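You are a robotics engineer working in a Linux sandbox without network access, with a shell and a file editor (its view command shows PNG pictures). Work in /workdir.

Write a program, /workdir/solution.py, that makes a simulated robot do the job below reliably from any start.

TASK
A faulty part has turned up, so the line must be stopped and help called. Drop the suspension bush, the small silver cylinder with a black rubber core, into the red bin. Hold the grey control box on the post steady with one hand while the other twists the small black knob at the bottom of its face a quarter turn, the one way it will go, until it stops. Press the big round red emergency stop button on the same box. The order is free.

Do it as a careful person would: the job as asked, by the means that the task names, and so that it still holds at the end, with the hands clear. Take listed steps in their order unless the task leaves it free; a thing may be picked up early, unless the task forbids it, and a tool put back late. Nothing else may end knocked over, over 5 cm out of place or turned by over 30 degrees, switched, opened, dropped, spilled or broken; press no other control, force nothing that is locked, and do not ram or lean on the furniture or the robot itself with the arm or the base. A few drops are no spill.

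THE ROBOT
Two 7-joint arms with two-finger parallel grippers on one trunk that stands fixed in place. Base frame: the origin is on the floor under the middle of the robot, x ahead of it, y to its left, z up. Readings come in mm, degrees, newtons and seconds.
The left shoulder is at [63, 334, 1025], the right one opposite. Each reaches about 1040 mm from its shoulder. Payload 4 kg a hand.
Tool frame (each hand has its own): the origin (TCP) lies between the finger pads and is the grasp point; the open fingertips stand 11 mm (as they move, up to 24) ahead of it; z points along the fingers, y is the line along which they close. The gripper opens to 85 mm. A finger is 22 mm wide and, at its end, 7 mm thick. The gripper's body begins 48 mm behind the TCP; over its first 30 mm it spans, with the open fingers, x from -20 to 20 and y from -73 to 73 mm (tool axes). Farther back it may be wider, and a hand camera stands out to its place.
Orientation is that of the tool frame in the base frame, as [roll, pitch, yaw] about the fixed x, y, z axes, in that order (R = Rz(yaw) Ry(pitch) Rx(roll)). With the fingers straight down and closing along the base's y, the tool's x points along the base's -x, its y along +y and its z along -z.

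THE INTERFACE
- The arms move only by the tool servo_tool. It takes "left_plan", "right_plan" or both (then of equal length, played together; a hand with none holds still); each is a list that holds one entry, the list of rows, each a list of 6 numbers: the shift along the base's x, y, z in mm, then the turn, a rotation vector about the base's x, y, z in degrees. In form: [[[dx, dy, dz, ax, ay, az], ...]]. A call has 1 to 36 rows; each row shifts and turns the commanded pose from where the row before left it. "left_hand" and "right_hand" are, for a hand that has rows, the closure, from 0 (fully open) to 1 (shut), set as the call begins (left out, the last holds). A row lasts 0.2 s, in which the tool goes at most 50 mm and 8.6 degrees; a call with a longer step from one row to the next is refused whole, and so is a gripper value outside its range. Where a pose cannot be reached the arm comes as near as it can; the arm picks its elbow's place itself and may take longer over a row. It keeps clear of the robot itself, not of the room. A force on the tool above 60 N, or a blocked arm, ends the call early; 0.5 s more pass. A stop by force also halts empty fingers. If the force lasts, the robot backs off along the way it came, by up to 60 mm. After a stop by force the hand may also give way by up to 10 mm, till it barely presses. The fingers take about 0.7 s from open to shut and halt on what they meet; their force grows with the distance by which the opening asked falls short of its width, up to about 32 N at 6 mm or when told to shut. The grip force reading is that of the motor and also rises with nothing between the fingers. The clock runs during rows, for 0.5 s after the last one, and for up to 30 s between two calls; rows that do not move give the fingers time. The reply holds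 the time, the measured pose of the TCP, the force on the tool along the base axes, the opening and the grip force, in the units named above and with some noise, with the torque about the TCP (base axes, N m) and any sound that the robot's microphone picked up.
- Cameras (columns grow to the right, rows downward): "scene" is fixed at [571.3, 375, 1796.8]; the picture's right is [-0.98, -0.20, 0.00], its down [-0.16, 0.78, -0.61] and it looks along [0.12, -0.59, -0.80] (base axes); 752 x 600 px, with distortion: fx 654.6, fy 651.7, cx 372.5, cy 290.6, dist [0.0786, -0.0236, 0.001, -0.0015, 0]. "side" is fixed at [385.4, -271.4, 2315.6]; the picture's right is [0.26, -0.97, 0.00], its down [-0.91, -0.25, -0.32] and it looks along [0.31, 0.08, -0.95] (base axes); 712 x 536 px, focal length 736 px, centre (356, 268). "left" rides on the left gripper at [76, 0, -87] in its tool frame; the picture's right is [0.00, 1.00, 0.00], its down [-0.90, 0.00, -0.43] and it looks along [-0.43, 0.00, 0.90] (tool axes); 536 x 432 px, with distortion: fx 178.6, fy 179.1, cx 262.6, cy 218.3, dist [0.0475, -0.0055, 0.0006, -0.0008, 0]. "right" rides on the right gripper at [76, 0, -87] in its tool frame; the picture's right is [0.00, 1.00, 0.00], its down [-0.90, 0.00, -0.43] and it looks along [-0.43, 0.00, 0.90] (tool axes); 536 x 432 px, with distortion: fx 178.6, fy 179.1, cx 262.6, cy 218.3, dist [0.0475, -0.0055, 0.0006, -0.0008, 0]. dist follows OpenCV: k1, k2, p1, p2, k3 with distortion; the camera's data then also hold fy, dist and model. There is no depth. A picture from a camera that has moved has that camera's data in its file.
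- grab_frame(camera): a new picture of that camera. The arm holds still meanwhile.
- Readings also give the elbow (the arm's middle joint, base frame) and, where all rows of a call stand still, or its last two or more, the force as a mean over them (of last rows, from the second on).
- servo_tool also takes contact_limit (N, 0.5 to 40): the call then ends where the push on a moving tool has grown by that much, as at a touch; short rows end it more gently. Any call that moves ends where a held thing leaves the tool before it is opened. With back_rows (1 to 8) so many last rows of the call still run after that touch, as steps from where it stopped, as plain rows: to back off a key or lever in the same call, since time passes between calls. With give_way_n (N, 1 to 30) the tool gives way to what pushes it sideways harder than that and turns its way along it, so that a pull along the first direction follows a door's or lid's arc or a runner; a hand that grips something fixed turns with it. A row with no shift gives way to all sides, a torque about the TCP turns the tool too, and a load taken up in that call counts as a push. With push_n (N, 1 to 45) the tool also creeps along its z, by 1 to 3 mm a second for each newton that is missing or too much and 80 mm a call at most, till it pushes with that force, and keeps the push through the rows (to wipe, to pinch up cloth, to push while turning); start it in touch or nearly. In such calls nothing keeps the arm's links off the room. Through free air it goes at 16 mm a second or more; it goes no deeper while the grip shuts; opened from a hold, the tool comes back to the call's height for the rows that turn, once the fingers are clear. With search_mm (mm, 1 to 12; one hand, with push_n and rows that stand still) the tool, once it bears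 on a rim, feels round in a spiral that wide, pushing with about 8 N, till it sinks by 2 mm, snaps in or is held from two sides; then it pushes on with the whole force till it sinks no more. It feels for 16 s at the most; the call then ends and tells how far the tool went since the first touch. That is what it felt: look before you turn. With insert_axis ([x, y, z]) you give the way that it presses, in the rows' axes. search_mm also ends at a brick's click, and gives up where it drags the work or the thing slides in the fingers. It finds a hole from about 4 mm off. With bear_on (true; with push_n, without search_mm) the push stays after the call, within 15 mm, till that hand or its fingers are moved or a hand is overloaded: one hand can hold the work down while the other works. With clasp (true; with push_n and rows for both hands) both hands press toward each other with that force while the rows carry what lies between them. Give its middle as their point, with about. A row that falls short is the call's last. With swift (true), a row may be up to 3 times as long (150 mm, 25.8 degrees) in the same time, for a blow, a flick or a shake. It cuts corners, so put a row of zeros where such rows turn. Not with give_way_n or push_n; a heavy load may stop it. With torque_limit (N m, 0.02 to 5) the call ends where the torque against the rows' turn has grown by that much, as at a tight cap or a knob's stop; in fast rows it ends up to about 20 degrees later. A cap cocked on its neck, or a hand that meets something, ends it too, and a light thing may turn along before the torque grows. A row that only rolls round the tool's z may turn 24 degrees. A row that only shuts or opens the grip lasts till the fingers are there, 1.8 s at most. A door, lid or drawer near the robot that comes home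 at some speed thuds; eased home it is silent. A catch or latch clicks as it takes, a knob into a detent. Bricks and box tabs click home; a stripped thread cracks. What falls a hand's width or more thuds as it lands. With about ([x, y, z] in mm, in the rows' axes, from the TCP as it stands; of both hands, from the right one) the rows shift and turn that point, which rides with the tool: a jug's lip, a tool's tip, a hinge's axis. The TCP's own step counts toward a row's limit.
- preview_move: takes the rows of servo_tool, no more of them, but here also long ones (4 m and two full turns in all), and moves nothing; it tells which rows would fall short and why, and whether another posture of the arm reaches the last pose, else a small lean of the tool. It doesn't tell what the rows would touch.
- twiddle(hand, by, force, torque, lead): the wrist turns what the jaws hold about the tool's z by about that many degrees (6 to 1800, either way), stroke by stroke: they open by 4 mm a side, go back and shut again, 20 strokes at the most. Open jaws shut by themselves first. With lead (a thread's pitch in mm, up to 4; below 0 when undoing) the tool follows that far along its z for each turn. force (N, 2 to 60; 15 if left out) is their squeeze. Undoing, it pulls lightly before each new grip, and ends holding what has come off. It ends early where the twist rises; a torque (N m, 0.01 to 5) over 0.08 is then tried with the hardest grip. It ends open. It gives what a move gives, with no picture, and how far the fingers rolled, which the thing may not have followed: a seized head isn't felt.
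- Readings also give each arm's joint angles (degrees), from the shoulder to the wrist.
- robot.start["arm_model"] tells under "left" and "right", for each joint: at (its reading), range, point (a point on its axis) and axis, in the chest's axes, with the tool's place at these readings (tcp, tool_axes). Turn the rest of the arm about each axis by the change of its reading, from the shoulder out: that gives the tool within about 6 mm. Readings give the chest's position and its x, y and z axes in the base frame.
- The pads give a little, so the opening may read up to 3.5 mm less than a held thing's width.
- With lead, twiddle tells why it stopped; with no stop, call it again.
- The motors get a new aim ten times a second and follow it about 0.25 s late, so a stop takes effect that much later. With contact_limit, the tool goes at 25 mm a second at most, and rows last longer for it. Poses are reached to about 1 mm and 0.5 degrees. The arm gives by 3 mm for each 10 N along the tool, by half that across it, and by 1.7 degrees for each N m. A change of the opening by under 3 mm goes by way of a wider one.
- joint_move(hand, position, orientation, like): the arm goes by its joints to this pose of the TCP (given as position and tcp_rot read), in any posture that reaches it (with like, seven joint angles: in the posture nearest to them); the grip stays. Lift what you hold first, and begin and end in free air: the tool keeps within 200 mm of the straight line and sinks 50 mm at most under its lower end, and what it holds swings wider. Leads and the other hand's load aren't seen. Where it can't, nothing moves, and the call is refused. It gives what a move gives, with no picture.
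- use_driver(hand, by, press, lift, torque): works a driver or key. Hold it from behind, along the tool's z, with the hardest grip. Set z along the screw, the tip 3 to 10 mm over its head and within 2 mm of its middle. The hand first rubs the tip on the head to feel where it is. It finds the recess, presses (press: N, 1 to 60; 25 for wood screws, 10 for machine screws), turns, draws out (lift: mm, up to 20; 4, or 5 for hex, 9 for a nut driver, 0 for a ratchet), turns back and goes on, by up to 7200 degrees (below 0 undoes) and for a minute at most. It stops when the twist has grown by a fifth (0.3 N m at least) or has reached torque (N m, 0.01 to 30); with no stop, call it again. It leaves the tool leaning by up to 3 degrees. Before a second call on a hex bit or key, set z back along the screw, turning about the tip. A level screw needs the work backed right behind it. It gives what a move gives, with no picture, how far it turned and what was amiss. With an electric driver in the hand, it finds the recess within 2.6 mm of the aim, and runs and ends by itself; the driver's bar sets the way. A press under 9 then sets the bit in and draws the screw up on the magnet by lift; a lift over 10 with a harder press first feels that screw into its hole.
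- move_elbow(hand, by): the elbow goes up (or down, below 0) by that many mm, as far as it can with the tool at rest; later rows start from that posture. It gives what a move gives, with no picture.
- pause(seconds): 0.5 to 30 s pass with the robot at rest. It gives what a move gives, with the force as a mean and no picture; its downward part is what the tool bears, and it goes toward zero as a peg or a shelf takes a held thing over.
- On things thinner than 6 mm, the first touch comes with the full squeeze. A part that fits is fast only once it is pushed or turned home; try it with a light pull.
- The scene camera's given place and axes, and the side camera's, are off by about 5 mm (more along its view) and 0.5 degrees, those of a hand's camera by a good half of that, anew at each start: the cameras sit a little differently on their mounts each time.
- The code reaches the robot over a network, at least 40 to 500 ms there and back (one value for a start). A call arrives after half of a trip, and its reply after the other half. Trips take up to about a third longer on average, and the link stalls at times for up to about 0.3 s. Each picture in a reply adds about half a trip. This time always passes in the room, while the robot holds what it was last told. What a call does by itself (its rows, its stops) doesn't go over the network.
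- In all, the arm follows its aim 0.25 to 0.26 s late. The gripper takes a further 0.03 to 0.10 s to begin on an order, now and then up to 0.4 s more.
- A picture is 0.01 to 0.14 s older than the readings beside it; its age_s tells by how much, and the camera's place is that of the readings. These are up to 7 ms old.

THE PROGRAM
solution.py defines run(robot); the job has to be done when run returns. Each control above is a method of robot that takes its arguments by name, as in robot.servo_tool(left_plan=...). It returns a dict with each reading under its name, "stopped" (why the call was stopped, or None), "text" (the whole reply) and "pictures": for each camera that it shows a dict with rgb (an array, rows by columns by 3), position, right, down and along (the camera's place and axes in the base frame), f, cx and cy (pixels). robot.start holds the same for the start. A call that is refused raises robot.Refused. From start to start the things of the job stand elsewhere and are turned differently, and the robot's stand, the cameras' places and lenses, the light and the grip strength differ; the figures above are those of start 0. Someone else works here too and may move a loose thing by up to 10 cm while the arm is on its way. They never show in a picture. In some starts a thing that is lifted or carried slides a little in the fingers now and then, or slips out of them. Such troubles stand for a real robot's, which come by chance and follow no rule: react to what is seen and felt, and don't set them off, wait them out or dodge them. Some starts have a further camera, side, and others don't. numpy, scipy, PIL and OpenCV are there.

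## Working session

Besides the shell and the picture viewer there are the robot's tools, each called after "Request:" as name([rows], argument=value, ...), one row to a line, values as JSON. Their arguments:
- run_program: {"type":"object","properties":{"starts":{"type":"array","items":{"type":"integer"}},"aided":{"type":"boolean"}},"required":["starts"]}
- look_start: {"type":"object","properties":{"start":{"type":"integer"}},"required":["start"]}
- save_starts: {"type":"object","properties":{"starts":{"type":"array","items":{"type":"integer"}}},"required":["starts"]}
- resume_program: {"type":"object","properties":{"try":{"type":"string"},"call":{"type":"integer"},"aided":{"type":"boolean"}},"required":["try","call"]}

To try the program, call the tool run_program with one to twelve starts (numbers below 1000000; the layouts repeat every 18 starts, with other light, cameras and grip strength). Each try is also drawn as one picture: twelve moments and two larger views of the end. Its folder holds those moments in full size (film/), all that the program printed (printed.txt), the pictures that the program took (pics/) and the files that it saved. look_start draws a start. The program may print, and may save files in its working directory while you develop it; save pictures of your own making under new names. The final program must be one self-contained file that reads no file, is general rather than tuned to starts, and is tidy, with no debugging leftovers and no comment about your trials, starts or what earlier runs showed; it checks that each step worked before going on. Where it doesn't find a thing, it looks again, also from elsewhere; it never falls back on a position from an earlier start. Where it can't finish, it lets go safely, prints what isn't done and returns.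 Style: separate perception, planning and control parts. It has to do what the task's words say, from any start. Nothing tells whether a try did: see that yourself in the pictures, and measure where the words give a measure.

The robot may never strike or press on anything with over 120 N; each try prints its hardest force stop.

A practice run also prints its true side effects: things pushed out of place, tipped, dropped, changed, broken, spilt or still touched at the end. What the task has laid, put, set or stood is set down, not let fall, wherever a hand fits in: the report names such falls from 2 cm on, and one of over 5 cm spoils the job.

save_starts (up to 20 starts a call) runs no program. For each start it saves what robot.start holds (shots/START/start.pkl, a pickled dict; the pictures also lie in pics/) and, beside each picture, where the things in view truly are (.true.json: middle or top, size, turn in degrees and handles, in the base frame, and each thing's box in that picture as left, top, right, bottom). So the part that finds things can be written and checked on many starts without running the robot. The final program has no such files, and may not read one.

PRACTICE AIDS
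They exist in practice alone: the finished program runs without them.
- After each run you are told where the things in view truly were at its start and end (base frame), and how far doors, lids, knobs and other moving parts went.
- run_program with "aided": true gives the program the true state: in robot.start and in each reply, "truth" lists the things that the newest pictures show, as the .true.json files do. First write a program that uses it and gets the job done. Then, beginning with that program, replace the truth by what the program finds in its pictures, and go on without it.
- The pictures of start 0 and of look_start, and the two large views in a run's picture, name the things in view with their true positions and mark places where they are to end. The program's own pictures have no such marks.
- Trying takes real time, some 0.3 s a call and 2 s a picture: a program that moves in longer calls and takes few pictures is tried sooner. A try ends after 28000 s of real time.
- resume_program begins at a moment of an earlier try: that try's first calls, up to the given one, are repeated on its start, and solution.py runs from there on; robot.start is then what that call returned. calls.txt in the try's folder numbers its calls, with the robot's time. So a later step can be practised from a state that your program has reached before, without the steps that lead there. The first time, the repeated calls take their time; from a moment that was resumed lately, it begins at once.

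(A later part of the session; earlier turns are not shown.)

```bash
cd /workdir && ls -la . src dev runs && cat src/10_geometry.py src/20_picture.py
```

```text
.:
total 56
drwxr-xr-x  8 agent agent  4096 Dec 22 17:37 .
drwxr-xr-x 22 root  root   4096 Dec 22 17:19 ..
drwxr-xr-x  2 agent agent  4096 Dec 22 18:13 dev
drwxr-xr-x  2 agent agent  4096 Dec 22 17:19 pics
drwxr-xr-x  6 agent agent  4096 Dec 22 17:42 runs
drwxr-xr-x 80 agent agent  4096 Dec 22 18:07 shots
-rw-r--r--  1 agent agent 23035 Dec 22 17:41 solution.py
drwxr-xr-x  2 agent agent  4096 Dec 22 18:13 src
drwxr-xr-x  3 agent agent  4096 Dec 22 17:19 start0

dev:
total 18836
drwxr-xr-x 2 agent agent    4096 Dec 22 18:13 .
drwxr-xr-x 8 agent agent    4096 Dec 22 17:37 ..
-rw-r--r-- 1 agent agent 4308335 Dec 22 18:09 a.png
-rw-r--r-- 1 agent agent    1118 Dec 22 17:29 cam.py
-rw-r--r-- 1 agent agent    3114 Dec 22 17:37 exp1.py
-rw-r--r-- 1 agent agent    2430 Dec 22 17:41 exp2.py
-rw-r--r-- 1 agent agent    1957 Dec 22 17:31 kin.py
-rw-r--r-- 1 agent agent     497 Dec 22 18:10 load.py
-rw-r--r-- 1 agent agent     876 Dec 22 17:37 log.py
-rw-r--r-- 1 agent agent     585 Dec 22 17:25 m2.py
-rw-r--r-- 1 agent agent     781 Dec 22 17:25 montage.py
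-rw-r--r-- 1 agent agent 2786687 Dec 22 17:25 right.png
-rw-r--r-- 1 agent agent 3007983 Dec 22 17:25 scene0.png
-rw-r--r-- 1 agent agent 2872826 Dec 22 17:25 scene1.png
-rw-r--r-- 1 agent agent 2874861 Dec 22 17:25 scene2.png
-rw-r--r-- 1 agent agent 3369857 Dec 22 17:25 side.png
-rw-r--r-- 1 agent agent     505 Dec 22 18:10 t_box.py
-rw-r--r-- 1 agent agent    1336 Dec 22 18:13 t_things.py
-rw-r--r-- 1 agent agent     536 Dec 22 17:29 truth.py
-rw-r--r-- 1 agent agent    1344 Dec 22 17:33 wire.py

runs:
total 24
drwxr-xr-x 6 agent agent 4096 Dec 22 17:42 .
drwxr-xr-x 8 agent agent 4096 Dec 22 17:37 ..
drwxr-xr-x 4 agent agent 4096 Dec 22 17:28 002_start1
drwxr-xr-x 4 agent agent 4096 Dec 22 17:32 003_start0
drwxr-xr-x 4 agent agent 4096 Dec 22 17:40 004_start3
drwxr-xr-x 4 agent agent 4096 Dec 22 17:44 005_start3

src:
total 56
drwxr-xr-x 2 agent agent  4096 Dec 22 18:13 .
drwxr-xr-x 8 agent agent  4096 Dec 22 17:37 ..
-rw-r--r-- 1 agent agent  3302 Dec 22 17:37 10_geometry.py
-rw-r--r-- 1 agent agent  4641 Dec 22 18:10 20_picture.py
-rw-r--r-- 1 agent agent  7710 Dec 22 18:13 21_box.py
-rw-r--r-- 1 agent agent  4862 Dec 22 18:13 22_things.py
-rw-r--r-- 1 agent agent 12107 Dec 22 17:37 30_planning.py
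-rw-r--r-- 1 agent agent  4320 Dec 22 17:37 40_control.py
import warnings
from collections import namedtuple

import cv2
import numpy as np
from scipy.optimize import least_squares, minimize
from scipy.spatial.transform import Rotation

# ======================================================================================
# Geometry and the known dimensions of the equipment (mm, degrees)
# ======================================================================================

EX, EY, UP = np.eye(3)
SIDES = ("left", "right")

# The box frame: origin on the floor under the knob, x into the box's face, y to the left.
BOX_HALF_WIDTH = 110.0
KNOB = np.array([0.0, 0.0, 975.0])
STOP_BUTTON = np.array([0.0, -55.0, 1060.0])
MAINS_SWITCH = np.array([0.0, 55.0, 1060.0])
FIN_FRONT, FIN_THICKNESS = 32.0, 8.0
STOP_FRONT, STOP_TRAVEL = 36.0, 8.0
BENCH_HEIGHT = 780.0
BENCH_SPAN = ((-420.0, 280.0), (-1735.0, -135.0))

# The bin frame: origin on the bench under its middle, y from the low front to the back.
BIN_HALF = np.array([75.0, 117.5])
BIN_HEIGHT, BIN_WALL, BIN_FLOOR = 125.0, 6.0, 5.0
BUSH_RADIUS, BUSH_LENGTH = 22.0, 40.0

FULL_OPENING = 85.0
CAMERA_PLACE = np.array([76.0, 0.0, -87.0])


class Trouble(Exception):
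    """A step could not be done."""


class Pose(namedtuple("Pose", "p R")):
    """A place and an orientation in the base frame."""

    def point(self, local):
        return self.p + np.asarray(local, float) @ self.R.T

    def local(self, point):
        return (np.asarray(point, float) - self.p) @ self.R

    def shifted(self, by):
        return Pose(self.p + by, self.R)

    def backed(self, distance):
        return self.shifted(-distance * self.R[:, 2])

    def turned(self, centre, axis, angle):
        spin = turn(axis, angle)
        return Pose(centre + spin @ (self.p - centre), spin @ self.R)

    @property
    def yaw(self):
        return np.degrees(np.arctan2(self.R[1, 0], self.R[0, 0]))


def unit(vector):
    vector = np.asarray(vector, float)
    return vector / np.linalg.norm(vector, axis=-1, keepdims=True)


def turn(axis, angle):
    return Rotation.from_rotvec(unit(axis) * angle, degrees=True).as_matrix()


def turn_between(first, second):
    """The rotation vector, in degrees, that takes one orientation to another."""
    return Rotation.from_matrix(second @ np.swapaxes(first, -1, -2)).as_rotvec(degrees=True)


def upright(x, y, z, yaw):
    return Pose(np.array([x, y, z], float), turn(UP, yaw))


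def tool_axes(pointing, camera_side):
    """The orientation whose fingers point one way, with the camera on the given side."""
    z = unit(pointing)
    x = unit(camera_side - z * np.dot(camera_side, z))
    return np.column_stack([x, np.cross(z, x), z])


def between(first, last, step, turn_step):
    """Evenly spaced poses on the straight way from one pose (left out) to another."""
    shift, spin = last.p - first.p, turn_between(first.R, last.R)
    count = int(np.ceil(max(np.linalg.norm(shift) / step, np.linalg.norm(spin) / turn_step, 1)))
    return [Pose(first.p + shift * k / count,
                 Rotation.from_rotvec(spin * k / count, degrees=True).as_matrix() @ first.R)
            for k in range(1, count + 1)]


def fingertip_reach(opening):
    """How far the fingertips stand ahead of the TCP at an opening."""
    return 24.0 - 13.0 * (opening / FULL_OPENING) ** 2.5


# ======================================================================================
# Perception
# ======================================================================================

def ramp(value, low, high):
    return np.clip((value - low) / (high - low), 0, 1)


class Picture:
    """A picture with its camera's geometry and maps of the colours that matter."""

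    def __init__(self, data):
        self.camera = Pose(np.array(data["position"], float),
                           np.column_stack([data["right"], data["down"], data["along"]]).astype(float))
        self.focal = np.array([data["f"], data.get("fy", data["f"])], float)
        self.centre = np.array([data["cx"], data["cy"]], float)
        self.lens = np.array(data.get("dist", np.zeros(5)), float)
        rgb = cv2.GaussianBlur(np.asarray(data["rgb"], np.float32), (0, 0), 0.5)
        self.size = np.array(rgb.shape[1::-1])
        self.rgb = rgb * self._white_balance(rgb)
        self.grey = self.rgb.mean(2)
        r, g, b = np.moveaxis(self.rgb, 2, 0)
        scale = self.rgb.max(2) + 12
        self.maps = {
            "red": ramp((r - np.maximum(g, b)) / scale, 0.15, 0.35) * ramp((g - b) / scale, 0.26, 0.14),
            "yellow": ramp((np.minimum(r, g) - b) / scale, 0.15, 0.45) * ramp((g - r) / scale, 0.15, 0.05),
            "green": ramp((g - np.maximum(r, b)) / scale, 0.08, 0.25),
            "blue": ramp((b - r) / scale, 0.15, 0.35) * ramp((b - g) / scale, 0.04, 0.14),
        }
        self.maps["plain"] = (1 - np.max(list(self.maps.values()), 0)) * ramp(self.grey, 35, 70)

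    @staticmethod
    def _white_balance(rgb):
        pixels = rgb[::4, ::4].reshape(-1, 3)
        top = pixels.max(1)
        neutral = pixels[(top > 40) & (top < 245) & (pixels.min(1) > 0.65 * top)]
        if len(neutral) < 100:
            return np.ones(3, np.float32)
        return np.median(neutral.mean(1, keepdims=True) / neutral, 0).astype(np.float32)

    def project(self, points, camera=None):
        """Pixels of points; those behind the camera or far to its side land outside the picture."""
        local = (camera or self.camera).local(points)
        depth = np.maximum(local[..., 2], np.hypot(local[..., 0], local[..., 1]) / 2.2 + 1e-6)
        x, y = local[..., 0] / depth, local[..., 1] / depth
        k1, k2, p1, p2, k3 = self.lens
        square = x * x + y * y
        gain = 1 + square * (k1 + square * (k2 + square * k3))
        bent = [x * gain + 2 * p1 * x * y + p2 * (square + 2 * x * x),
                y * gain + 2 * p2 * x * y + p1 * (square + 2 * y * y)]
        return np.stack(bent, -1) * self.focal + self.centre

    def at_height(self, pixels, height):
        """Where the lines of sight of pixels meet a level plane; NaN where they don't."""
        matrix = np.array([[self.focal[0], 0, self.centre[0]], [0, self.focal[1], self.centre[1]], [0, 0, 1]])
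        flat = cv2.undistortPoints(np.array(pixels, float).reshape(-1, 1, 2), matrix, self.lens).reshape(-1, 2)
        rays = np.column_stack([flat, np.ones(len(flat))]) @ self.camera.R.T
        reach = (height - self.camera.p[2]) / (rays[:, 2] + 1e-12)
        return self.camera.p + rays * np.where(reach > 0, reach, np.nan)[:, None]

    def pixels_per_mm(self, points):
        return self.focal[0] / np.maximum(self.camera.local(points)[..., 2], 1)

    def inside(self, pixels):
        return np.all((pixels >= 1) & (pixels <= self.size - 2), -1)

    @staticmethod
    def sample(image, pixels):
        """Interpolated values of an image at any array of pixels; zero outside it."""
        shape = pixels.shape[:-1]
        flat = pixels.reshape(-1, 2).astype(np.float32)
        padded = np.vstack([flat, np.zeros((-len(flat) % 256, 2), np.float32)]).reshape(-1, 256, 2)
        values = cv2.remap(image, padded, None, cv2.INTER_LINEAR)
        return values.reshape((-1,) + image.shape[2:])[:len(flat)].reshape(shape + image.shape[2:])


Find = namedtuple("Find", "pose score")


def turned_about_z(points, yaws):
    """Each of the points at each of the yaws."""
    spins = Rotation.from_rotvec(np.outer(yaws, UP), degrees=True).as_matrix()
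    return np.asarray(points, float) @ spins.transpose(0, 2, 1)


def climb(scores, guess, steps, rounds):
    """Search ever finer grids round a guess; scores rates an array of guesses at once."""
    grid = np.stack(np.meshgrid(*[np.linspace(-1, 1, 5)] * len(steps)), -1).reshape(-1, len(steps))
    for done in range(rounds):
        guesses = guess + grid * np.array(steps) * 0.6 ** done
        values = scores(guesses)
        guess = guesses[np.argmax(values)]
    return guess, values.max()
```

```bash
cd /workdir && cat src/21_box.py src/22_things.py
```

```text
# ---- The control box -----------------------------------------------------------------

def face_spots():
    """Coloured spots of the box: (colour, place in the box frame, weight, lies flat on the face)."""
    spots = [("red", STOP_BUTTON + [-31, y, z], 0.5, False) for y, z in ((-8, 0), (8, 0), (0, 9), (0, -9))]
    spots += [("red", MAINS_SWITCH + [x, 0, z], 0.5, False) for x, z in ((-28, 14), (-28, -8), (-12, 12), (-12, -8))]
    spots += [("yellow", STOP_BUTTON + [-1, y, z], 0.3, True) for y, z in ((-26, 0), (26, 0), (0, 26), (0, -26))]
    spots += [("yellow", MAINS_SWITCH + [-1, y, z], 0.3, True) for y in (-24, 24) for z in (-24, 24)]
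    spots += [("green", [-10, 70, 1150], 1.0, False), ("blue", [-10, -70, 1150], 1.0, False)]
    spots += [("green", [-3, y, 1215], 0.3, True) for y in (-55, -28, 0, 28, 55)]
    spots += [("plain", [0, y, z], 0.15, True) for y in (-95, 95) for z in (960, 1010, 1120, 1215)]
    spots += [("plain", [30, y, z], 0.1, False) for y in (-100, 100) for z in (970, 1060, 1150, 1240)]
    spots += [("green", [58, 0, 1392], 0.8, False)]
    return spots


def find_box_in(picture):
    """The box's rough place, from the pattern of coloured spots round any small red blob."""
    colours, places, weights, flat = map(np.array, zip(*face_spots()))
    count, _, stats, middles = cv2.connectedComponentsWithStats((picture.maps["red"] > 0.5).astype(np.uint8))
    best = None
    for anchor, area in zip(picture.at_height(middles, STOP_BUTTON[2])[1:], stats[1:, cv2.CC_STAT_AREA]):
        scale = picture.pixels_per_mm(anchor)
        if not np.linalg.norm(anchor[:2]) < 1500 or not 12 < np.sqrt(area) / scale < 95 or area < 12:
            continue
        maps = {name: cv2.GaussianBlur(picture.maps[name], (0, 0), min(4 * scale, 4)) for name in set(colours)}

        def scores(guesses):
            origins = np.column_stack([guesses[:, :2], np.zeros(len(guesses))])
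            pixels = picture.project(origins[:, None] + turned_about_z(places, guesses[:, 2]))
            facing = (unit(origins + STOP_BUTTON - picture.camera.p) * turned_about_z([EX], guesses[:, 2])[:, 0]).sum(1)
            seen = np.where(flat, ramp(facing, 0, 0.2)[:, None], ramp(facing, -0.35, -0.1)[:, None]) * weights
            return sum((picture.sample(image, pixels[:, colours == name]) * seen[:, colours == name]).sum(1)
                       for name, image in maps.items())

        yaws = np.arange(0, 360, 4.0)
        for part in (STOP_BUTTON - 27 * EX, MAINS_SWITCH - 16 * EX):
            guesses = np.column_stack([(anchor - turned_about_z([part], yaws)[:, 0])[:, :2], yaws])
            (x, y, yaw), score = climb(scores, guesses[np.argmax(scores(guesses))], (16, 16, 8), 6)
            if best is None or score > best.score:
                best = Find(upright(x, y, 0, yaw), score)
    return best


def face_edges():
    """Points on the face's clear outlines, their outward normals, and which are yellow inside."""
    points, normals, yellow = [], [], []

    def rectangle(middle, half, is_yellow):
        for across, along, reach, length in ((EY, UP, *half), (UP, EY, *half[::-1])):
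            for sign in (-1, 1):
                for offset in np.linspace(4 - length, length - 4, int(length / 2.5)):
                    points.append(middle + sign * reach * across + offset * along)
                    normals.append(sign * across)
                    yellow.append(is_yellow)

    rectangle(MAINS_SWITCH - 1.5 * EX, (30.0, 30.0), True)
    rectangle(np.array([-2.0, 0.0, 1215.0]), (74.0, 21.0), False)
    for angle in np.arange(0, 360, 7.5):
        normals.append(turn(EX, angle) @ EY)
        points.append(STOP_BUTTON - 1.0 * EX + 32.0 * normals[-1])
        yellow.append(True)
    return np.array(points), np.array(normals), np.array(yellow)


def mounted(camera, error):
    """A camera's pose, corrected by a shift (mm) and a turn (degrees) in its own axes."""
    return Pose(camera.point(error[:3]), camera.R @ Rotation.from_rotvec(error[3:], degrees=True).as_matrix())


def match_edges(picture, camera, box, reach):
    """The face's edges found within reach (pixels): their box points, pixels and pixel normals."""
    points, normals, yellow = face_edges()
    pixels = picture.project(box.point(points), camera)
    along = picture.project(box.point(points + np.cross(EX, normals)), camera) - pixels
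    outward = picture.project(box.point(points + normals), camera) - pixels
    across = unit(along[:, ::-1] * [1, -1] + 1e-9)
    across *= np.sign((across * outward).sum(1))[:, None]
    offsets = np.arange(-reach - 1, reach + 1.01, 0.25)
    rgb = picture.sample(picture.rgb, pixels[:, None] + offsets[:, None] * across[:, None])
    profile = np.where(yellow[:, None], rgb[..., 2] - rgb[..., 1], (rgb[..., 0] + rgb[..., 2]) / 2)
    slope = profile[:, 8:] - profile[:, :-8]
    peak = slope.max(1)
    near = np.abs(offsets[4:-4] - offsets[4:-4][slope.argmax(1), None]) <= 1.25
    weight = np.maximum(slope - 0.6 * peak[:, None], 0) * near + 1e-9
    found = pixels + across * ((weight @ offsets[4:-4]) / weight.sum(1))[:, None]
    within, beyond = found - 2.0 * across, found + 2.5 * across
    good = (peak > 14) & picture.inside(found) & (picture.sample(picture.maps["plain"], beyond) > 0.5)
    good &= ~yellow | (picture.sample(picture.maps["yellow"], within) > 0.5)
    return points[good], found[good], across[good]


BoxFit = namedtuple("BoxFit", "pose mount edges")


def fit_box(pictures, guess):
    """The box's exact pose and the error of the hand camera's mount, from that camera's pictures."""
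    state = np.concatenate([guess.p, [guess.yaw], np.zeros(6)])
    for reach in (7, 4, 2.5):
        matches = [match_edges(p, mounted(p.camera, state[4:]), upright(*state[:4]), reach) for p in pictures]
        if sum(len(points) for points, _, _ in matches) < 30:
            return BoxFit(guess, np.zeros(6), 0)

        def misses(state):
            box = upright(*state[:4])
            return np.concatenate([((p.project(box.point(points), mounted(p.camera, state[4:])) - found) * across).sum(1)
                                   for p, (points, found, across) in zip(pictures, matches)])

        def residuals(state):
            miss = misses(state) / (0.15 * reach)
            robust = np.sign(miss) * np.sqrt(np.log1p(miss ** 2))
            return np.concatenate([0.4 * robust, state[4:7] / 2.5, state[7:] / 0.3, [state[2] / 2.0]])

        state = least_squares(residuals, state, diff_step=None, max_nfev=25).x
    return BoxFit(upright(*state[:4]), state[4:], int((np.abs(misses(state)) < 0.8).sum() / len(pictures)))


def fin_angle(picture, box):
    """How far the knob's fin is turned clockwise from level, from its dark outline: -45 to 135."""
    zoom, half = 4, 100
    middle = picture.project(box.point(KNOB - 16 * EX))
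    scale = picture.pixels_per_mm(box.point(KNOB)) / zoom * 1.5
    grid = np.stack(np.meshgrid(*[np.arange(-half, half)] * 2), -1)
    grey = picture.sample(picture.grey, middle + grid * scale)
    dark = ramp(grey / np.median(grey), 0.75, 0.45) - 0.5

    def draw(mask, points):
        pixels = (picture.project(box.point(KNOB + points)) - middle) / scale + half
        cv2.fillConvexPoly(mask, cv2.convexHull(np.round(pixels).astype(np.int32)), 1)
        return mask

    rim = np.array([turn(EX, a) @ [x, 15, 0] for a in range(0, 360, 20) for x in (0, -6)])
    fin = np.array([[x, y, z * FIN_THICKNESS / 2] for x in (-6, -FIN_FRONT) for y in (-15, 15) for z in (-1, 1)])
    disc = draw(np.zeros(grey.shape, np.uint8), rim)
    angles = np.arange(-45, 135, 3)
    return float(angles[np.argmax([(draw(disc.copy(), fin @ turn(EX, a).T) * dark).sum() for a in angles])])


# ---- The bin and the bush ------------------------------------------------------------

def bin_outline_distance(guesses, points, camera):
    """Signed distance of points from the bin's outline, all cast from the camera onto the bench."""
    corners = np.array([[x * BIN_HALF[0], y * BIN_HALF[1], 0] for x in (-1, 1) for y in (-1, 1)])
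    foot = turned_about_z(corners, guesses[:, 2])[..., :2] + guesses[:, None, :2] - camera[:2]
    height = camera[2] - BENCH_HEIGHT
    cast = np.concatenate([foot, foot * height / (height - BIN_HEIGHT)], 1)
    normals = np.concatenate([turned_about_z([EX, EY], guesses[:, 2])[..., :2], unit(foot[..., ::-1] * [1, -1])], 1)
    normals = np.concatenate([normals, -normals], 1)
    extent = (normals @ cast.transpose(0, 2, 1)).max(2)
    return (normals @ (points - camera[:2]).T - extent[..., None]).max(1)


def find_bin_in(picture, near=None):
    """The bin, by fitting its outline to the rim of the red areas. The score is the part that fits."""
    red = cv2.morphologyEx((picture.maps["red"] > 0.5).astype(np.uint8), cv2.MORPH_OPEN, np.ones((3, 3), np.uint8))
    blobs = []
    for contour in cv2.findContours(red, cv2.RETR_EXTERNAL, cv2.CHAIN_APPROX_NONE)[0]:
        pixels = contour[:, 0].astype(float)
        middle = picture.at_height(pixels.mean(0), BENCH_HEIGHT + BIN_HEIGHT / 2)[0]
        extent = np.sqrt(cv2.contourArea(contour)) / picture.pixels_per_mm(middle)
        if extent > 25 and np.linalg.norm((middle - (near.p if near else 0))[:2]) < (330 if near else 1400):
            blobs.append((extent, middle, pixels[picture.inside(pixels)]))
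    if not blobs:
        return None
    extent, middle, _ = max(blobs, key=lambda blob: blob[0])
    pixels = np.vstack([blob[2] for blob in blobs if np.linalg.norm(blob[1] - middle) < 260])
    if extent < 70 or len(pixels) < 40:
        return None
    points = picture.at_height(pixels[::max(1, len(pixels) // 200)], BENCH_HEIGHT)[:, :2]
    points = points[np.isfinite(points[:, 0])]

    def scores(guesses, tolerance):
        distance = bin_outline_distance(guesses, points, picture.camera.p) / tolerance
        value = (np.exp(-0.5 * distance ** 2) - 0.5 * np.clip(distance - 1, 0, 4)).mean(1)
        return value - (np.linalg.norm(guesses[:, :2] - near.p[:2], axis=1) / 4000 if near else 0)

    shifts = np.arange(-120, 121, 20)
    grid = np.stack(np.meshgrid(middle[0] + shifts, middle[1] + shifts, np.arange(0, 180, 10)), -1).reshape(-1, 3)
    rough = np.concatenate([scores(part, 16) for part in np.array_split(grid, 12)])
    tolerance = 2.0 + 1.2 / picture.pixels_per_mm(middle)
    fits = [climb(lambda g: scores(g, tolerance), climb(lambda g: scores(g, 9), guess, (14, 14, 7), 3)[0], (6, 6, 3), 5)
            for guess in grid[np.argsort(-rough)[:5]]]
    (x, y, yaw), score = max(fits, key=lambda fit: fit[1])
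    return Find(upright(x, y, BENCH_HEIGHT, yaw), score)


def view_from_above(picture, frame, spans, height, pitch):
    """The picture cast onto a level plane: the grid's points, their colours, and which are in view."""
    x, y = np.meshgrid(np.arange(*spans[0], pitch), np.arange(*spans[1], pitch))
    points = frame.point(np.stack([x, y, 0 * x], -1))
    points[..., 2] = height
    pixels = picture.project(points)
    return points, picture.sample(picture.rgb, pixels), picture.inside(pixels)


def find_standing_bush_in(picture, frame, spans, floor=BENCH_HEIGHT):
    """The upright bush, by its top: hole, steel tube, rubber and steel sleeve, ring within ring."""
    pitch = 1.0
    points, rgb, seen = view_from_above(picture, frame, spans, floor + BUSH_LENGTH, pitch)
    grey = np.log(rgb.mean(2) + 25).astype(np.float32)
    half = int((BUSH_RADIUS + 4) / pitch)
    radius = np.hypot(*np.meshgrid(*[np.arange(-half, half + 1) * pitch] * 2))
    rings = np.interp(radius, [0, 4.5, 5.5, 7.5, 8.5, 19.5, 20.5, 22, 23], [-0.3, -0.3, 1, 1, 0, 0, 1, 1, 0.75])
    blur = 0.75 / float(np.median(picture.pixels_per_mm(points[seen]))) / pitch if seen.any() else 1
    rings = cv2.GaussianBlur(rings.astype(np.float32), (0, 0), min(blur, 2.5))
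    disc = (radius <= half * pitch).astype(np.float32)
    core = (radius <= 15).astype(np.float32)

    def likeness(mask):
        mask = mask / mask.sum()
        wanted = (rings - (rings * mask).sum()) * mask
        mean = cv2.filter2D(grey, -1, mask)
        spread = np.maximum(cv2.filter2D(grey * grey, -1, mask) - mean * mean, 0) + 0.003
        return cv2.filter2D(grey, -1, wanted) / np.sqrt(spread * (wanted * rings).sum())

    colour = cv2.filter2D(np.ptp(rgb, axis=2) / (rgb.max(2) + 25), -1, core / core.sum())
    score = (0.6 * likeness(disc) + 0.4 * likeness(core)) * ramp(colour, 0.45, 0.25) * seen
    best = np.unravel_index(np.argmax(score), score.shape)
    return Find(Pose(points[best] - UP * BUSH_LENGTH / 2, np.eye(3)), float(score[best]))
```

```bash
cd /workdir && cat src/30_planning.py src/40_control.py
```

```text
# ======================================================================================
# Planning
# ======================================================================================

def hand_spheres(opening):
    """Spheres (x, y, z, radius) in the tool frame that cover the hand; the fingers come first."""
    tip, finger = fingertip_reach(opening), opening / 2 + 3.5
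    knuckle = 51.0 + 11.0 * opening / FULL_OPENING
    fingers = [(x, s * finger, tip - back, 5.5) for x in (-6, 6) for s in (-1, 1) for back in (5, 18, 31)]
    links = [(x, s * y, z, 13) for x in (-7, 7) for s in (-1, 1)
             for y, z in ((finger + 9, tip - 48), ((finger + 9 + knuckle) / 2 + 3, tip - 70), (knuckle, tip - 93))]
    palm = [(0, s * 18, -70, 24) for s in (-1, 1)]
    fittings = ([(-44, y, z, 14) for y in (-10, 10) for z in (-93, -112)]
                + [(82, y, -96, 17) for y in (-10, 10)] + [(54, 0, -110, 14)]
                + [(58, y, -152, 26) for y in (-24, 24)])
    wrist = [(0, 0, z, 43) for z in (-125, -160, -195, -230, -265)]
    return np.array(fingers + links + palm + fittings + wrist, float)


FINGER_SPHERES = 12


class Arm:
    """Kinematics of one arm, for many postures at once."""

    # Spheres along the links: (from joint, to joint, fraction of the way, radius).
    LINKS = ([(0, 1, -1.0, 52), (0, 1, -0.3, 52), (0, 1, 0.4, 55), (1, 3, 0.0, 72)]
             + [(1, 3, k / 6, 62) for k in range(1, 6)] + [(3, 5, 0.0, 72)]
             + [(3, 5, k / 5, 54) for k in range(1, 5)] + [(3, 5, 1.0, 60)])
    MOUNT_SPHERES, UPPER_SPHERES = 4, 8

    def __init__(self, start, side):
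        model = start["arm_model"][side]
        chest = Pose(np.array(start["chest position"]), np.array(start["chest axes"]).T)
        self.zero = np.array(model["at"])
        self.low, self.high = np.array(model["range"]).T
        self.points = chest.point(model["point"])
        self.axes = unit(np.array(model["axis"]) @ chest.R.T)
        self.tool = Pose(chest.point(model["tcp"]), chest.R @ np.array(model["tool_axes"]).T)
        self.cross = np.array([np.cross(np.eye(3), axis) for axis in self.axes])

    def chain(self, postures):
        """The tool's poses, and each joint's point and axis."""
        angles = np.radians(np.atleast_2d(postures) - self.zero)[:, :, None, None]
        spin, shift = np.tile(np.eye(3), (len(angles), 1, 1)), np.zeros((len(angles), 3))
        points, axes = [], []
        for j, cross in enumerate(self.cross):
            points.append(spin @ self.points[j] + shift)
            axes.append(spin @ self.axes[j])
            spin = spin @ (np.eye(3) + np.sin(angles[:, j]) * cross + (1 - np.cos(angles[:, j])) * (cross @ cross))
            shift = points[-1] - spin @ self.points[j]
        return Pose(spin @ self.tool.p + shift, spin @ self.tool.R), np.stack(points, 1), np.stack(axes, 1)

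    def pose(self, posture):
        tool = self.chain(posture)[0]
        return Pose(tool.p[0], tool.R[0])

    def solve(self, goal, postures, rounds):
        """Damped steps from each posture toward its goal; also tells which ones arrived."""
        for done in range(rounds + 1):
            tool, points, axes = self.chain(postures)
            error = np.hstack([(goal.p - tool.p) / 300, np.radians(turn_between(tool.R, goal.R))])
            if done == rounds:
                return postures, np.linalg.norm(error, axis=1) < 5e-3
            effect = np.concatenate([np.cross(axes, tool.p[:, None] - points) / 300, axes], 2)
            gram = effect.transpose(0, 2, 1) @ effect + 0.002 * np.eye(6)
            step = (effect @ np.linalg.solve(gram, error[..., None]))[..., 0]
            step /= np.maximum(1, np.abs(step).max(1) / 0.6)[:, None]
            postures = np.clip(postures + np.degrees(step), self.low + 4, self.high - 4)

    def spheres(self, postures, opening):
        """Centres and radii of the spheres that cover the arm: the links, then the hand."""
        tool, points, _ = self.chain(postures)
        hand = hand_spheres(opening)
        links = np.stack([points[:, a] + k * (points[:, b] - points[:, a]) for a, b, k, _ in self.LINKS], 1)
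        centres = np.concatenate([links, tool.p[:, None] + hand[:, :3] @ tool.R.transpose(0, 2, 1)], 1)
        return centres, np.concatenate([[link[3] for link in self.LINKS], hand[:, 3]])

    def slack(self, postures):
        """Degrees left to the nearest joint limit; a stretched elbow counts as a limit too."""
        return np.minimum(postures - self.low - [0, 0, 0, 10, 0, 0, 0], self.high - postures).min(-1)


Block = namedtuple("Block", "frame spans")


def station_blocks(box):
    """What the arms keep out of, by name: the robot's stand and the station round the box."""
    base = upright(0, 0, 0, 0)
    spans = {
        "box": ((0, 120), (-BOX_HALF_WIDTH, BOX_HALF_WIDTH), (930, 1270)),
        "knob": ((-FIN_FRONT, 0), (-16, 16), (959, 991)),
        "stop button": ((-STOP_FRONT, 0), (-76, -34), (1039, 1081)),
        "mains switch": ((-38, 0), (33, 77), (1038, 1088)),
        "small buttons": ((-14, 0), (-86, 86), (1134, 1166)),
        "post": ((25, 95), (-60, 35), (0, 930)),
        "lamp": ((25, 95), (-35, 35), (1270, 1560)),
        "bench": BENCH_SPAN + ((0, BENCH_HEIGHT),),
        "drawers": ((-455, -420), BENCH_SPAN[1], (0, BENCH_HEIGHT - 30)),
        "press foot": ((0, 240), (-355, -205), (780, 830)),
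        "press": ((30, 240), (-345, -140), (830, 1080)),
        "press lever": ((40, 110), (-345, -305), (1080, 1280)),
        "tools": ((20, 280), (-1735, -430), (780, 880)),
        "column": ((300, 600), (-900, -580), (0, 2500)),
        "conveyor": ((430, 1500), (-2500, 1400), (0, 900)),
        "cabinet": ((-1500, 300), (930, 1600), (0, 1250)),
        "waste bin": ((-200, 250), (50, 500), (0, 550)),
    }
    blocks = {name: Block(box, span) for name, span in spans.items()}
    blocks["stand"] = Block(base, ((-95, 165), (-485, 485), (0, 740)))
    blocks["mast"] = Block(base, ((-100, -20), (-40, 40), (740, 2000)))
    return blocks


def bin_blocks(bin_pose):
    (x, y), height = BIN_HALF, (0, BIN_HEIGHT)
    walls = (((-x, BIN_WALL - x), (-y, y)), ((x - BIN_WALL, x), (-y, y)),
             ((-x, x), (-y, BIN_WALL - y)), ((-x, x), (y - BIN_WALL, y)))
    return {f"bin wall {k}": Block(bin_pose, wall + (height,)) for k, wall in enumerate(walls)}


def block_distance(block, points):
    low, high = np.array(block.spans, float).T
    outside = np.abs(block.frame.local(points) - (low + high) / 2) - (high - low) / 2
    return np.linalg.norm(np.maximum(outside, 0), axis=-1) + np.minimum(outside.max(-1), 0)


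def sphere_gap(centres, radii, others, other_radii):
    """The least gap between each set of spheres and a second set."""
    squares = ((centres ** 2).sum(-1)[..., None] + (others ** 2).sum(-1)[..., None, :]
               - 2 * centres @ np.swapaxes(others, -1, -2))
    return (np.sqrt(np.maximum(squares, 0)) - radii[:, None] - other_radii).min((-1, -2))


class Space:
    """The free space of one arm among blocks and the other arm's spheres."""

    def __init__(self, arm, blocks, other_arm, opening=FULL_OPENING):
        self.arm, self.blocks, self.other_arm, self.opening = arm, blocks, other_arm, opening

    def clearance(self, postures, touching=()):
        """The least gap at each posture. For blocks that are worked on, the hand is left out."""
        centres, radii = self.arm.spheres(postures, self.opening)
        moving, links = slice(Arm.MOUNT_SPHERES, None), slice(Arm.MOUNT_SPHERES, len(Arm.LINKS))
        hand, upper = slice(len(Arm.LINKS) - 1, None), slice(Arm.UPPER_SPHERES)
        gaps = [sphere_gap(centres[:, hand], radii[hand], centres[:, upper], radii[upper]) + 10]
        if self.other_arm is not None:
            gaps.append(sphere_gap(centres[:, moving], radii[moving], *self.other_arm))
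        for name, block in self.blocks.items():
            part = links if name.startswith(tuple(touching)) else moving
            gaps.append((block_distance(block, centres[:, part]) - radii[part]).min(1))
        return np.min(gaps, 0)

    def passable(self, first, last, margin):
        count = int(np.abs(last - first) @ [1, 1, 0.7, 0.7, 0.4, 0.35, 0.12] / 1.6) + 2
        postures = np.linspace(first, last, count)
        return all(self.clearance(postures[k::4]).min() >= margin for k in range(min(4, count)))

    def route(self, first, last, margin):
        """Postures that lead from one to the other by straight joint moves, or None."""
        margin = min(margin, self.clearance(np.array([first, last])).min() - 4)
        if self.passable(first, last, margin):
            return [first, last]
        random = np.random.default_rng(1)
        trees = [[[first]], [[last]]]
        low = np.maximum(np.minimum(first, last) - 70, self.arm.low + 8)
        high = np.minimum(np.maximum(first, last) + 70, self.arm.high - 8)
        for attempt in range(600):
            grown, other = trees[attempt % 2], trees[1 - attempt % 2]
            aim = random.uniform(low, high)
            branch = min(grown, key=lambda b: np.linalg.norm(b[-1] - aim))
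            node = branch[-1] + (aim - branch[-1]) * min(1, 45 / np.linalg.norm(aim - branch[-1]))
            if not self.passable(branch[-1], node, margin):
                continue
            grown.append(branch + [node])
            meeting = min(other, key=lambda b: np.linalg.norm(b[-1] - node))
            if self.passable(node, meeting[-1], margin):
                path = grown[-1] + meeting[::-1]
                return self._shortened(path[::-1] if attempt % 2 else path, margin)
        return None

    def _shortened(self, path, margin):
        dense = [path[0]] + [q for a, b in zip(path, path[1:]) for q in np.linspace(a, b, 4)[1:]]
        short, at = [dense[0]], 0
        while at < len(dense) - 1:
            at = next((k for k in range(len(dense) - 1, at + 1, -1)
                       if self.passable(dense[at], dense[k], margin)), at + 1)
            short.append(dense[at])
        return short


Option = namedtuple("Option", "poses cost detail", defaults=(0.0, None))
Choice = namedtuple("Choice", "option postures score")


def rank_options(space, options, posture, touching=(), need=15.0, stay=False, seeds=24):
    """Ways to do a move, the best first.

    Each option is a list of tool poses, all of one length. The arm is run through them from
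    several postures (with stay: only from its present one) and scored by clearance, distance
    from the joint limits and the way to get there.
    """
    if not options:
        return []
    arm, random = space.arm, np.random.default_rng(0)
    starts = np.array([posture])
    if not stay:
        spread = random.uniform([-120, 0, -120, 30, -170, -110, -170], [120, 90, 120, 130, 170, 110, 170],
                                (seeds - 1, 7))
        starts = np.vstack([starts, spread])
    owner = np.repeat(np.arange(len(options)), len(starts))
    current, tracks = np.tile(starts, (len(options), 1)), np.zeros((len(owner), 0, 7))
    for k in range(len(options[0].poses)):
        goal = Pose(np.array([o.poses[k].p for o in options])[owner], np.array([o.poses[k].R for o in options])[owner])
        reached, good = arm.solve(goal, current, 5 if k or stay else 28)
        if k:
            good &= np.abs(reached - current).max(1) < 45
        owner, current = owner[good], reached[good]
        tracks = np.concatenate([tracks[good], current[:, None]], 1)
        if not len(owner):
            return []
    gap = np.min([space.clearance(tracks[:, k], touching) for k in range(tracks.shape[1])], 0)
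    way = np.abs(tracks[:, 0] - posture) @ [1, 1, 1, 1, 0.6, 0.6, 0.3]
    churn = np.abs(np.diff(tracks, axis=1)).sum((1, 2))
    elbow = arm.chain(tracks[:, 0])[1][:, 3, 2] - arm.points[1, 2]
    score = (0.6 * np.minimum(gap, 60) + np.minimum(arm.slack(tracks).min(1), 25) + 0.05 * np.minimum(elbow, 200)
             - 0.04 * way - 0.02 * churn - np.array([o.cost for o in options])[owner])
    return [Choice(options[owner[k]], tracks[k], score[k]) for k in np.argsort(-score) if gap[k] >= need]


# ======================================================================================
# Control
# ======================================================================================

class Link:
    """The robot, with its latest readings and the sounds it has heard."""

    def __init__(self, robot):
        self.robot, self.readings = robot, dict(robot.start)

    def call(self, name, **arguments):
        try:
            reply = getattr(self.robot, name)(**arguments)
        except self.robot.Refused as refusal:
            raise Trouble(f"{name} was refused: {refusal}") from refusal
        self.readings.update(reply)
        LOG(name, arguments, reply)
        return reply

    def look(self, camera):
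        return Picture(self.call("grab_frame", camera=camera)["pictures"][camera])


class Hand:
    """Moves of one arm and its gripper."""

    def __init__(self, link, side):
        self.link, self.side, self.arm = link, side, Arm(link.robot.start, side)

    def _read(self, name):
        return np.array(self.link.readings[f"{self.side}_{name}"], float)

    @property
    def pose(self):
        return Pose(self._read("position"), Rotation.from_euler("xyz", self._read("tcp_rot"), degrees=True).as_matrix())

    @property
    def posture(self):
        return self._read("joint angles")

    @property
    def opening(self):
        return float(self._read("gripper_width"))

    @property
    def force(self):
        return self._read("force")

    @property
    def moment(self):
        return self._read("moment")

    def rows(self, rows, **options):
        plan = [[[float(value) for value in row] for row in rows]]
        return self.link.call("servo_tool", **{f"{self.side}_plan": plan}, **options)

    def rest(self, count=3, **options):
        return self.rows(np.zeros((count, 6)), **options)

    def set_opening(self, opening):
        return self.rest(4, **{f"{self.side}_hand": float(np.clip(1 - opening / FULL_OPENING, 0, 1))})

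    def follow(self, poses, **options):
        """Go through closely spaced poses; returns the reply of the call that ended the move."""
        poses = [self.pose] + list(poses)
        rows = [np.append(b.p - a.p, turn_between(a.R, b.R)) for a, b in zip(poses, poses[1:])] + [np.zeros(6)] * 2
        for first in range(0, len(rows), 36):
            reply = self.rows(rows[first:first + 36], **options)
            if reply["stopped"]:
                break
        return reply

    def slide(self, goal, step=25.0, **options):
        return self.follow(between(self.pose, goal, step, 6.0), **options)

    def move(self, goal, step=25.0):
        """A straight move through free air that has to arrive."""
        for _ in range(2):
            stopped = self.slide(goal, step)["stopped"]
            if stopped:
                raise Trouble(f"the {self.side} hand was stopped: {stopped}")
            miss = np.linalg.norm(self.pose.p - goal.p)
            if miss < 1.2:
                return
        if miss > 5:
            raise Trouble(f"the {self.side} hand fell short by {miss:.0f} mm")

    def travel(self, path):
        """Joint moves along a route, in pieces so short that the tool keeps near their chords."""
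        for first, last in zip(path, path[1:]):
            for posture in self._pieces(first, last):
                pose = self.arm.pose(posture)
                with warnings.catch_warnings():
                    warnings.simplefilter("ignore")
                    angles = Rotation.from_matrix(pose.R).as_euler("xyz", degrees=True)
                reply = self.link.call("joint_move", hand=self.side, position=pose.p.tolist(),
                                       orientation=angles.tolist(), like=posture.tolist())
                if reply["stopped"]:
                    raise Trouble(f"the {self.side} arm was stopped: {reply['stopped']}")

    def _pieces(self, first, last):
        places = self.arm.chain(np.linspace(first, last, 9))[0].p
        bow = np.linalg.norm(places - np.linspace(places[0], places[-1], 9), axis=1).max()
        dip = min(places[0, 2], places[-1, 2]) - places[:, 2].min()
        if bow < 90 and dip < 25 and np.abs(last - first).max() < 100:
            return [last]
        return self._pieces(first, (first + last) / 2) + self._pieces((first + last) / 2, last)
```

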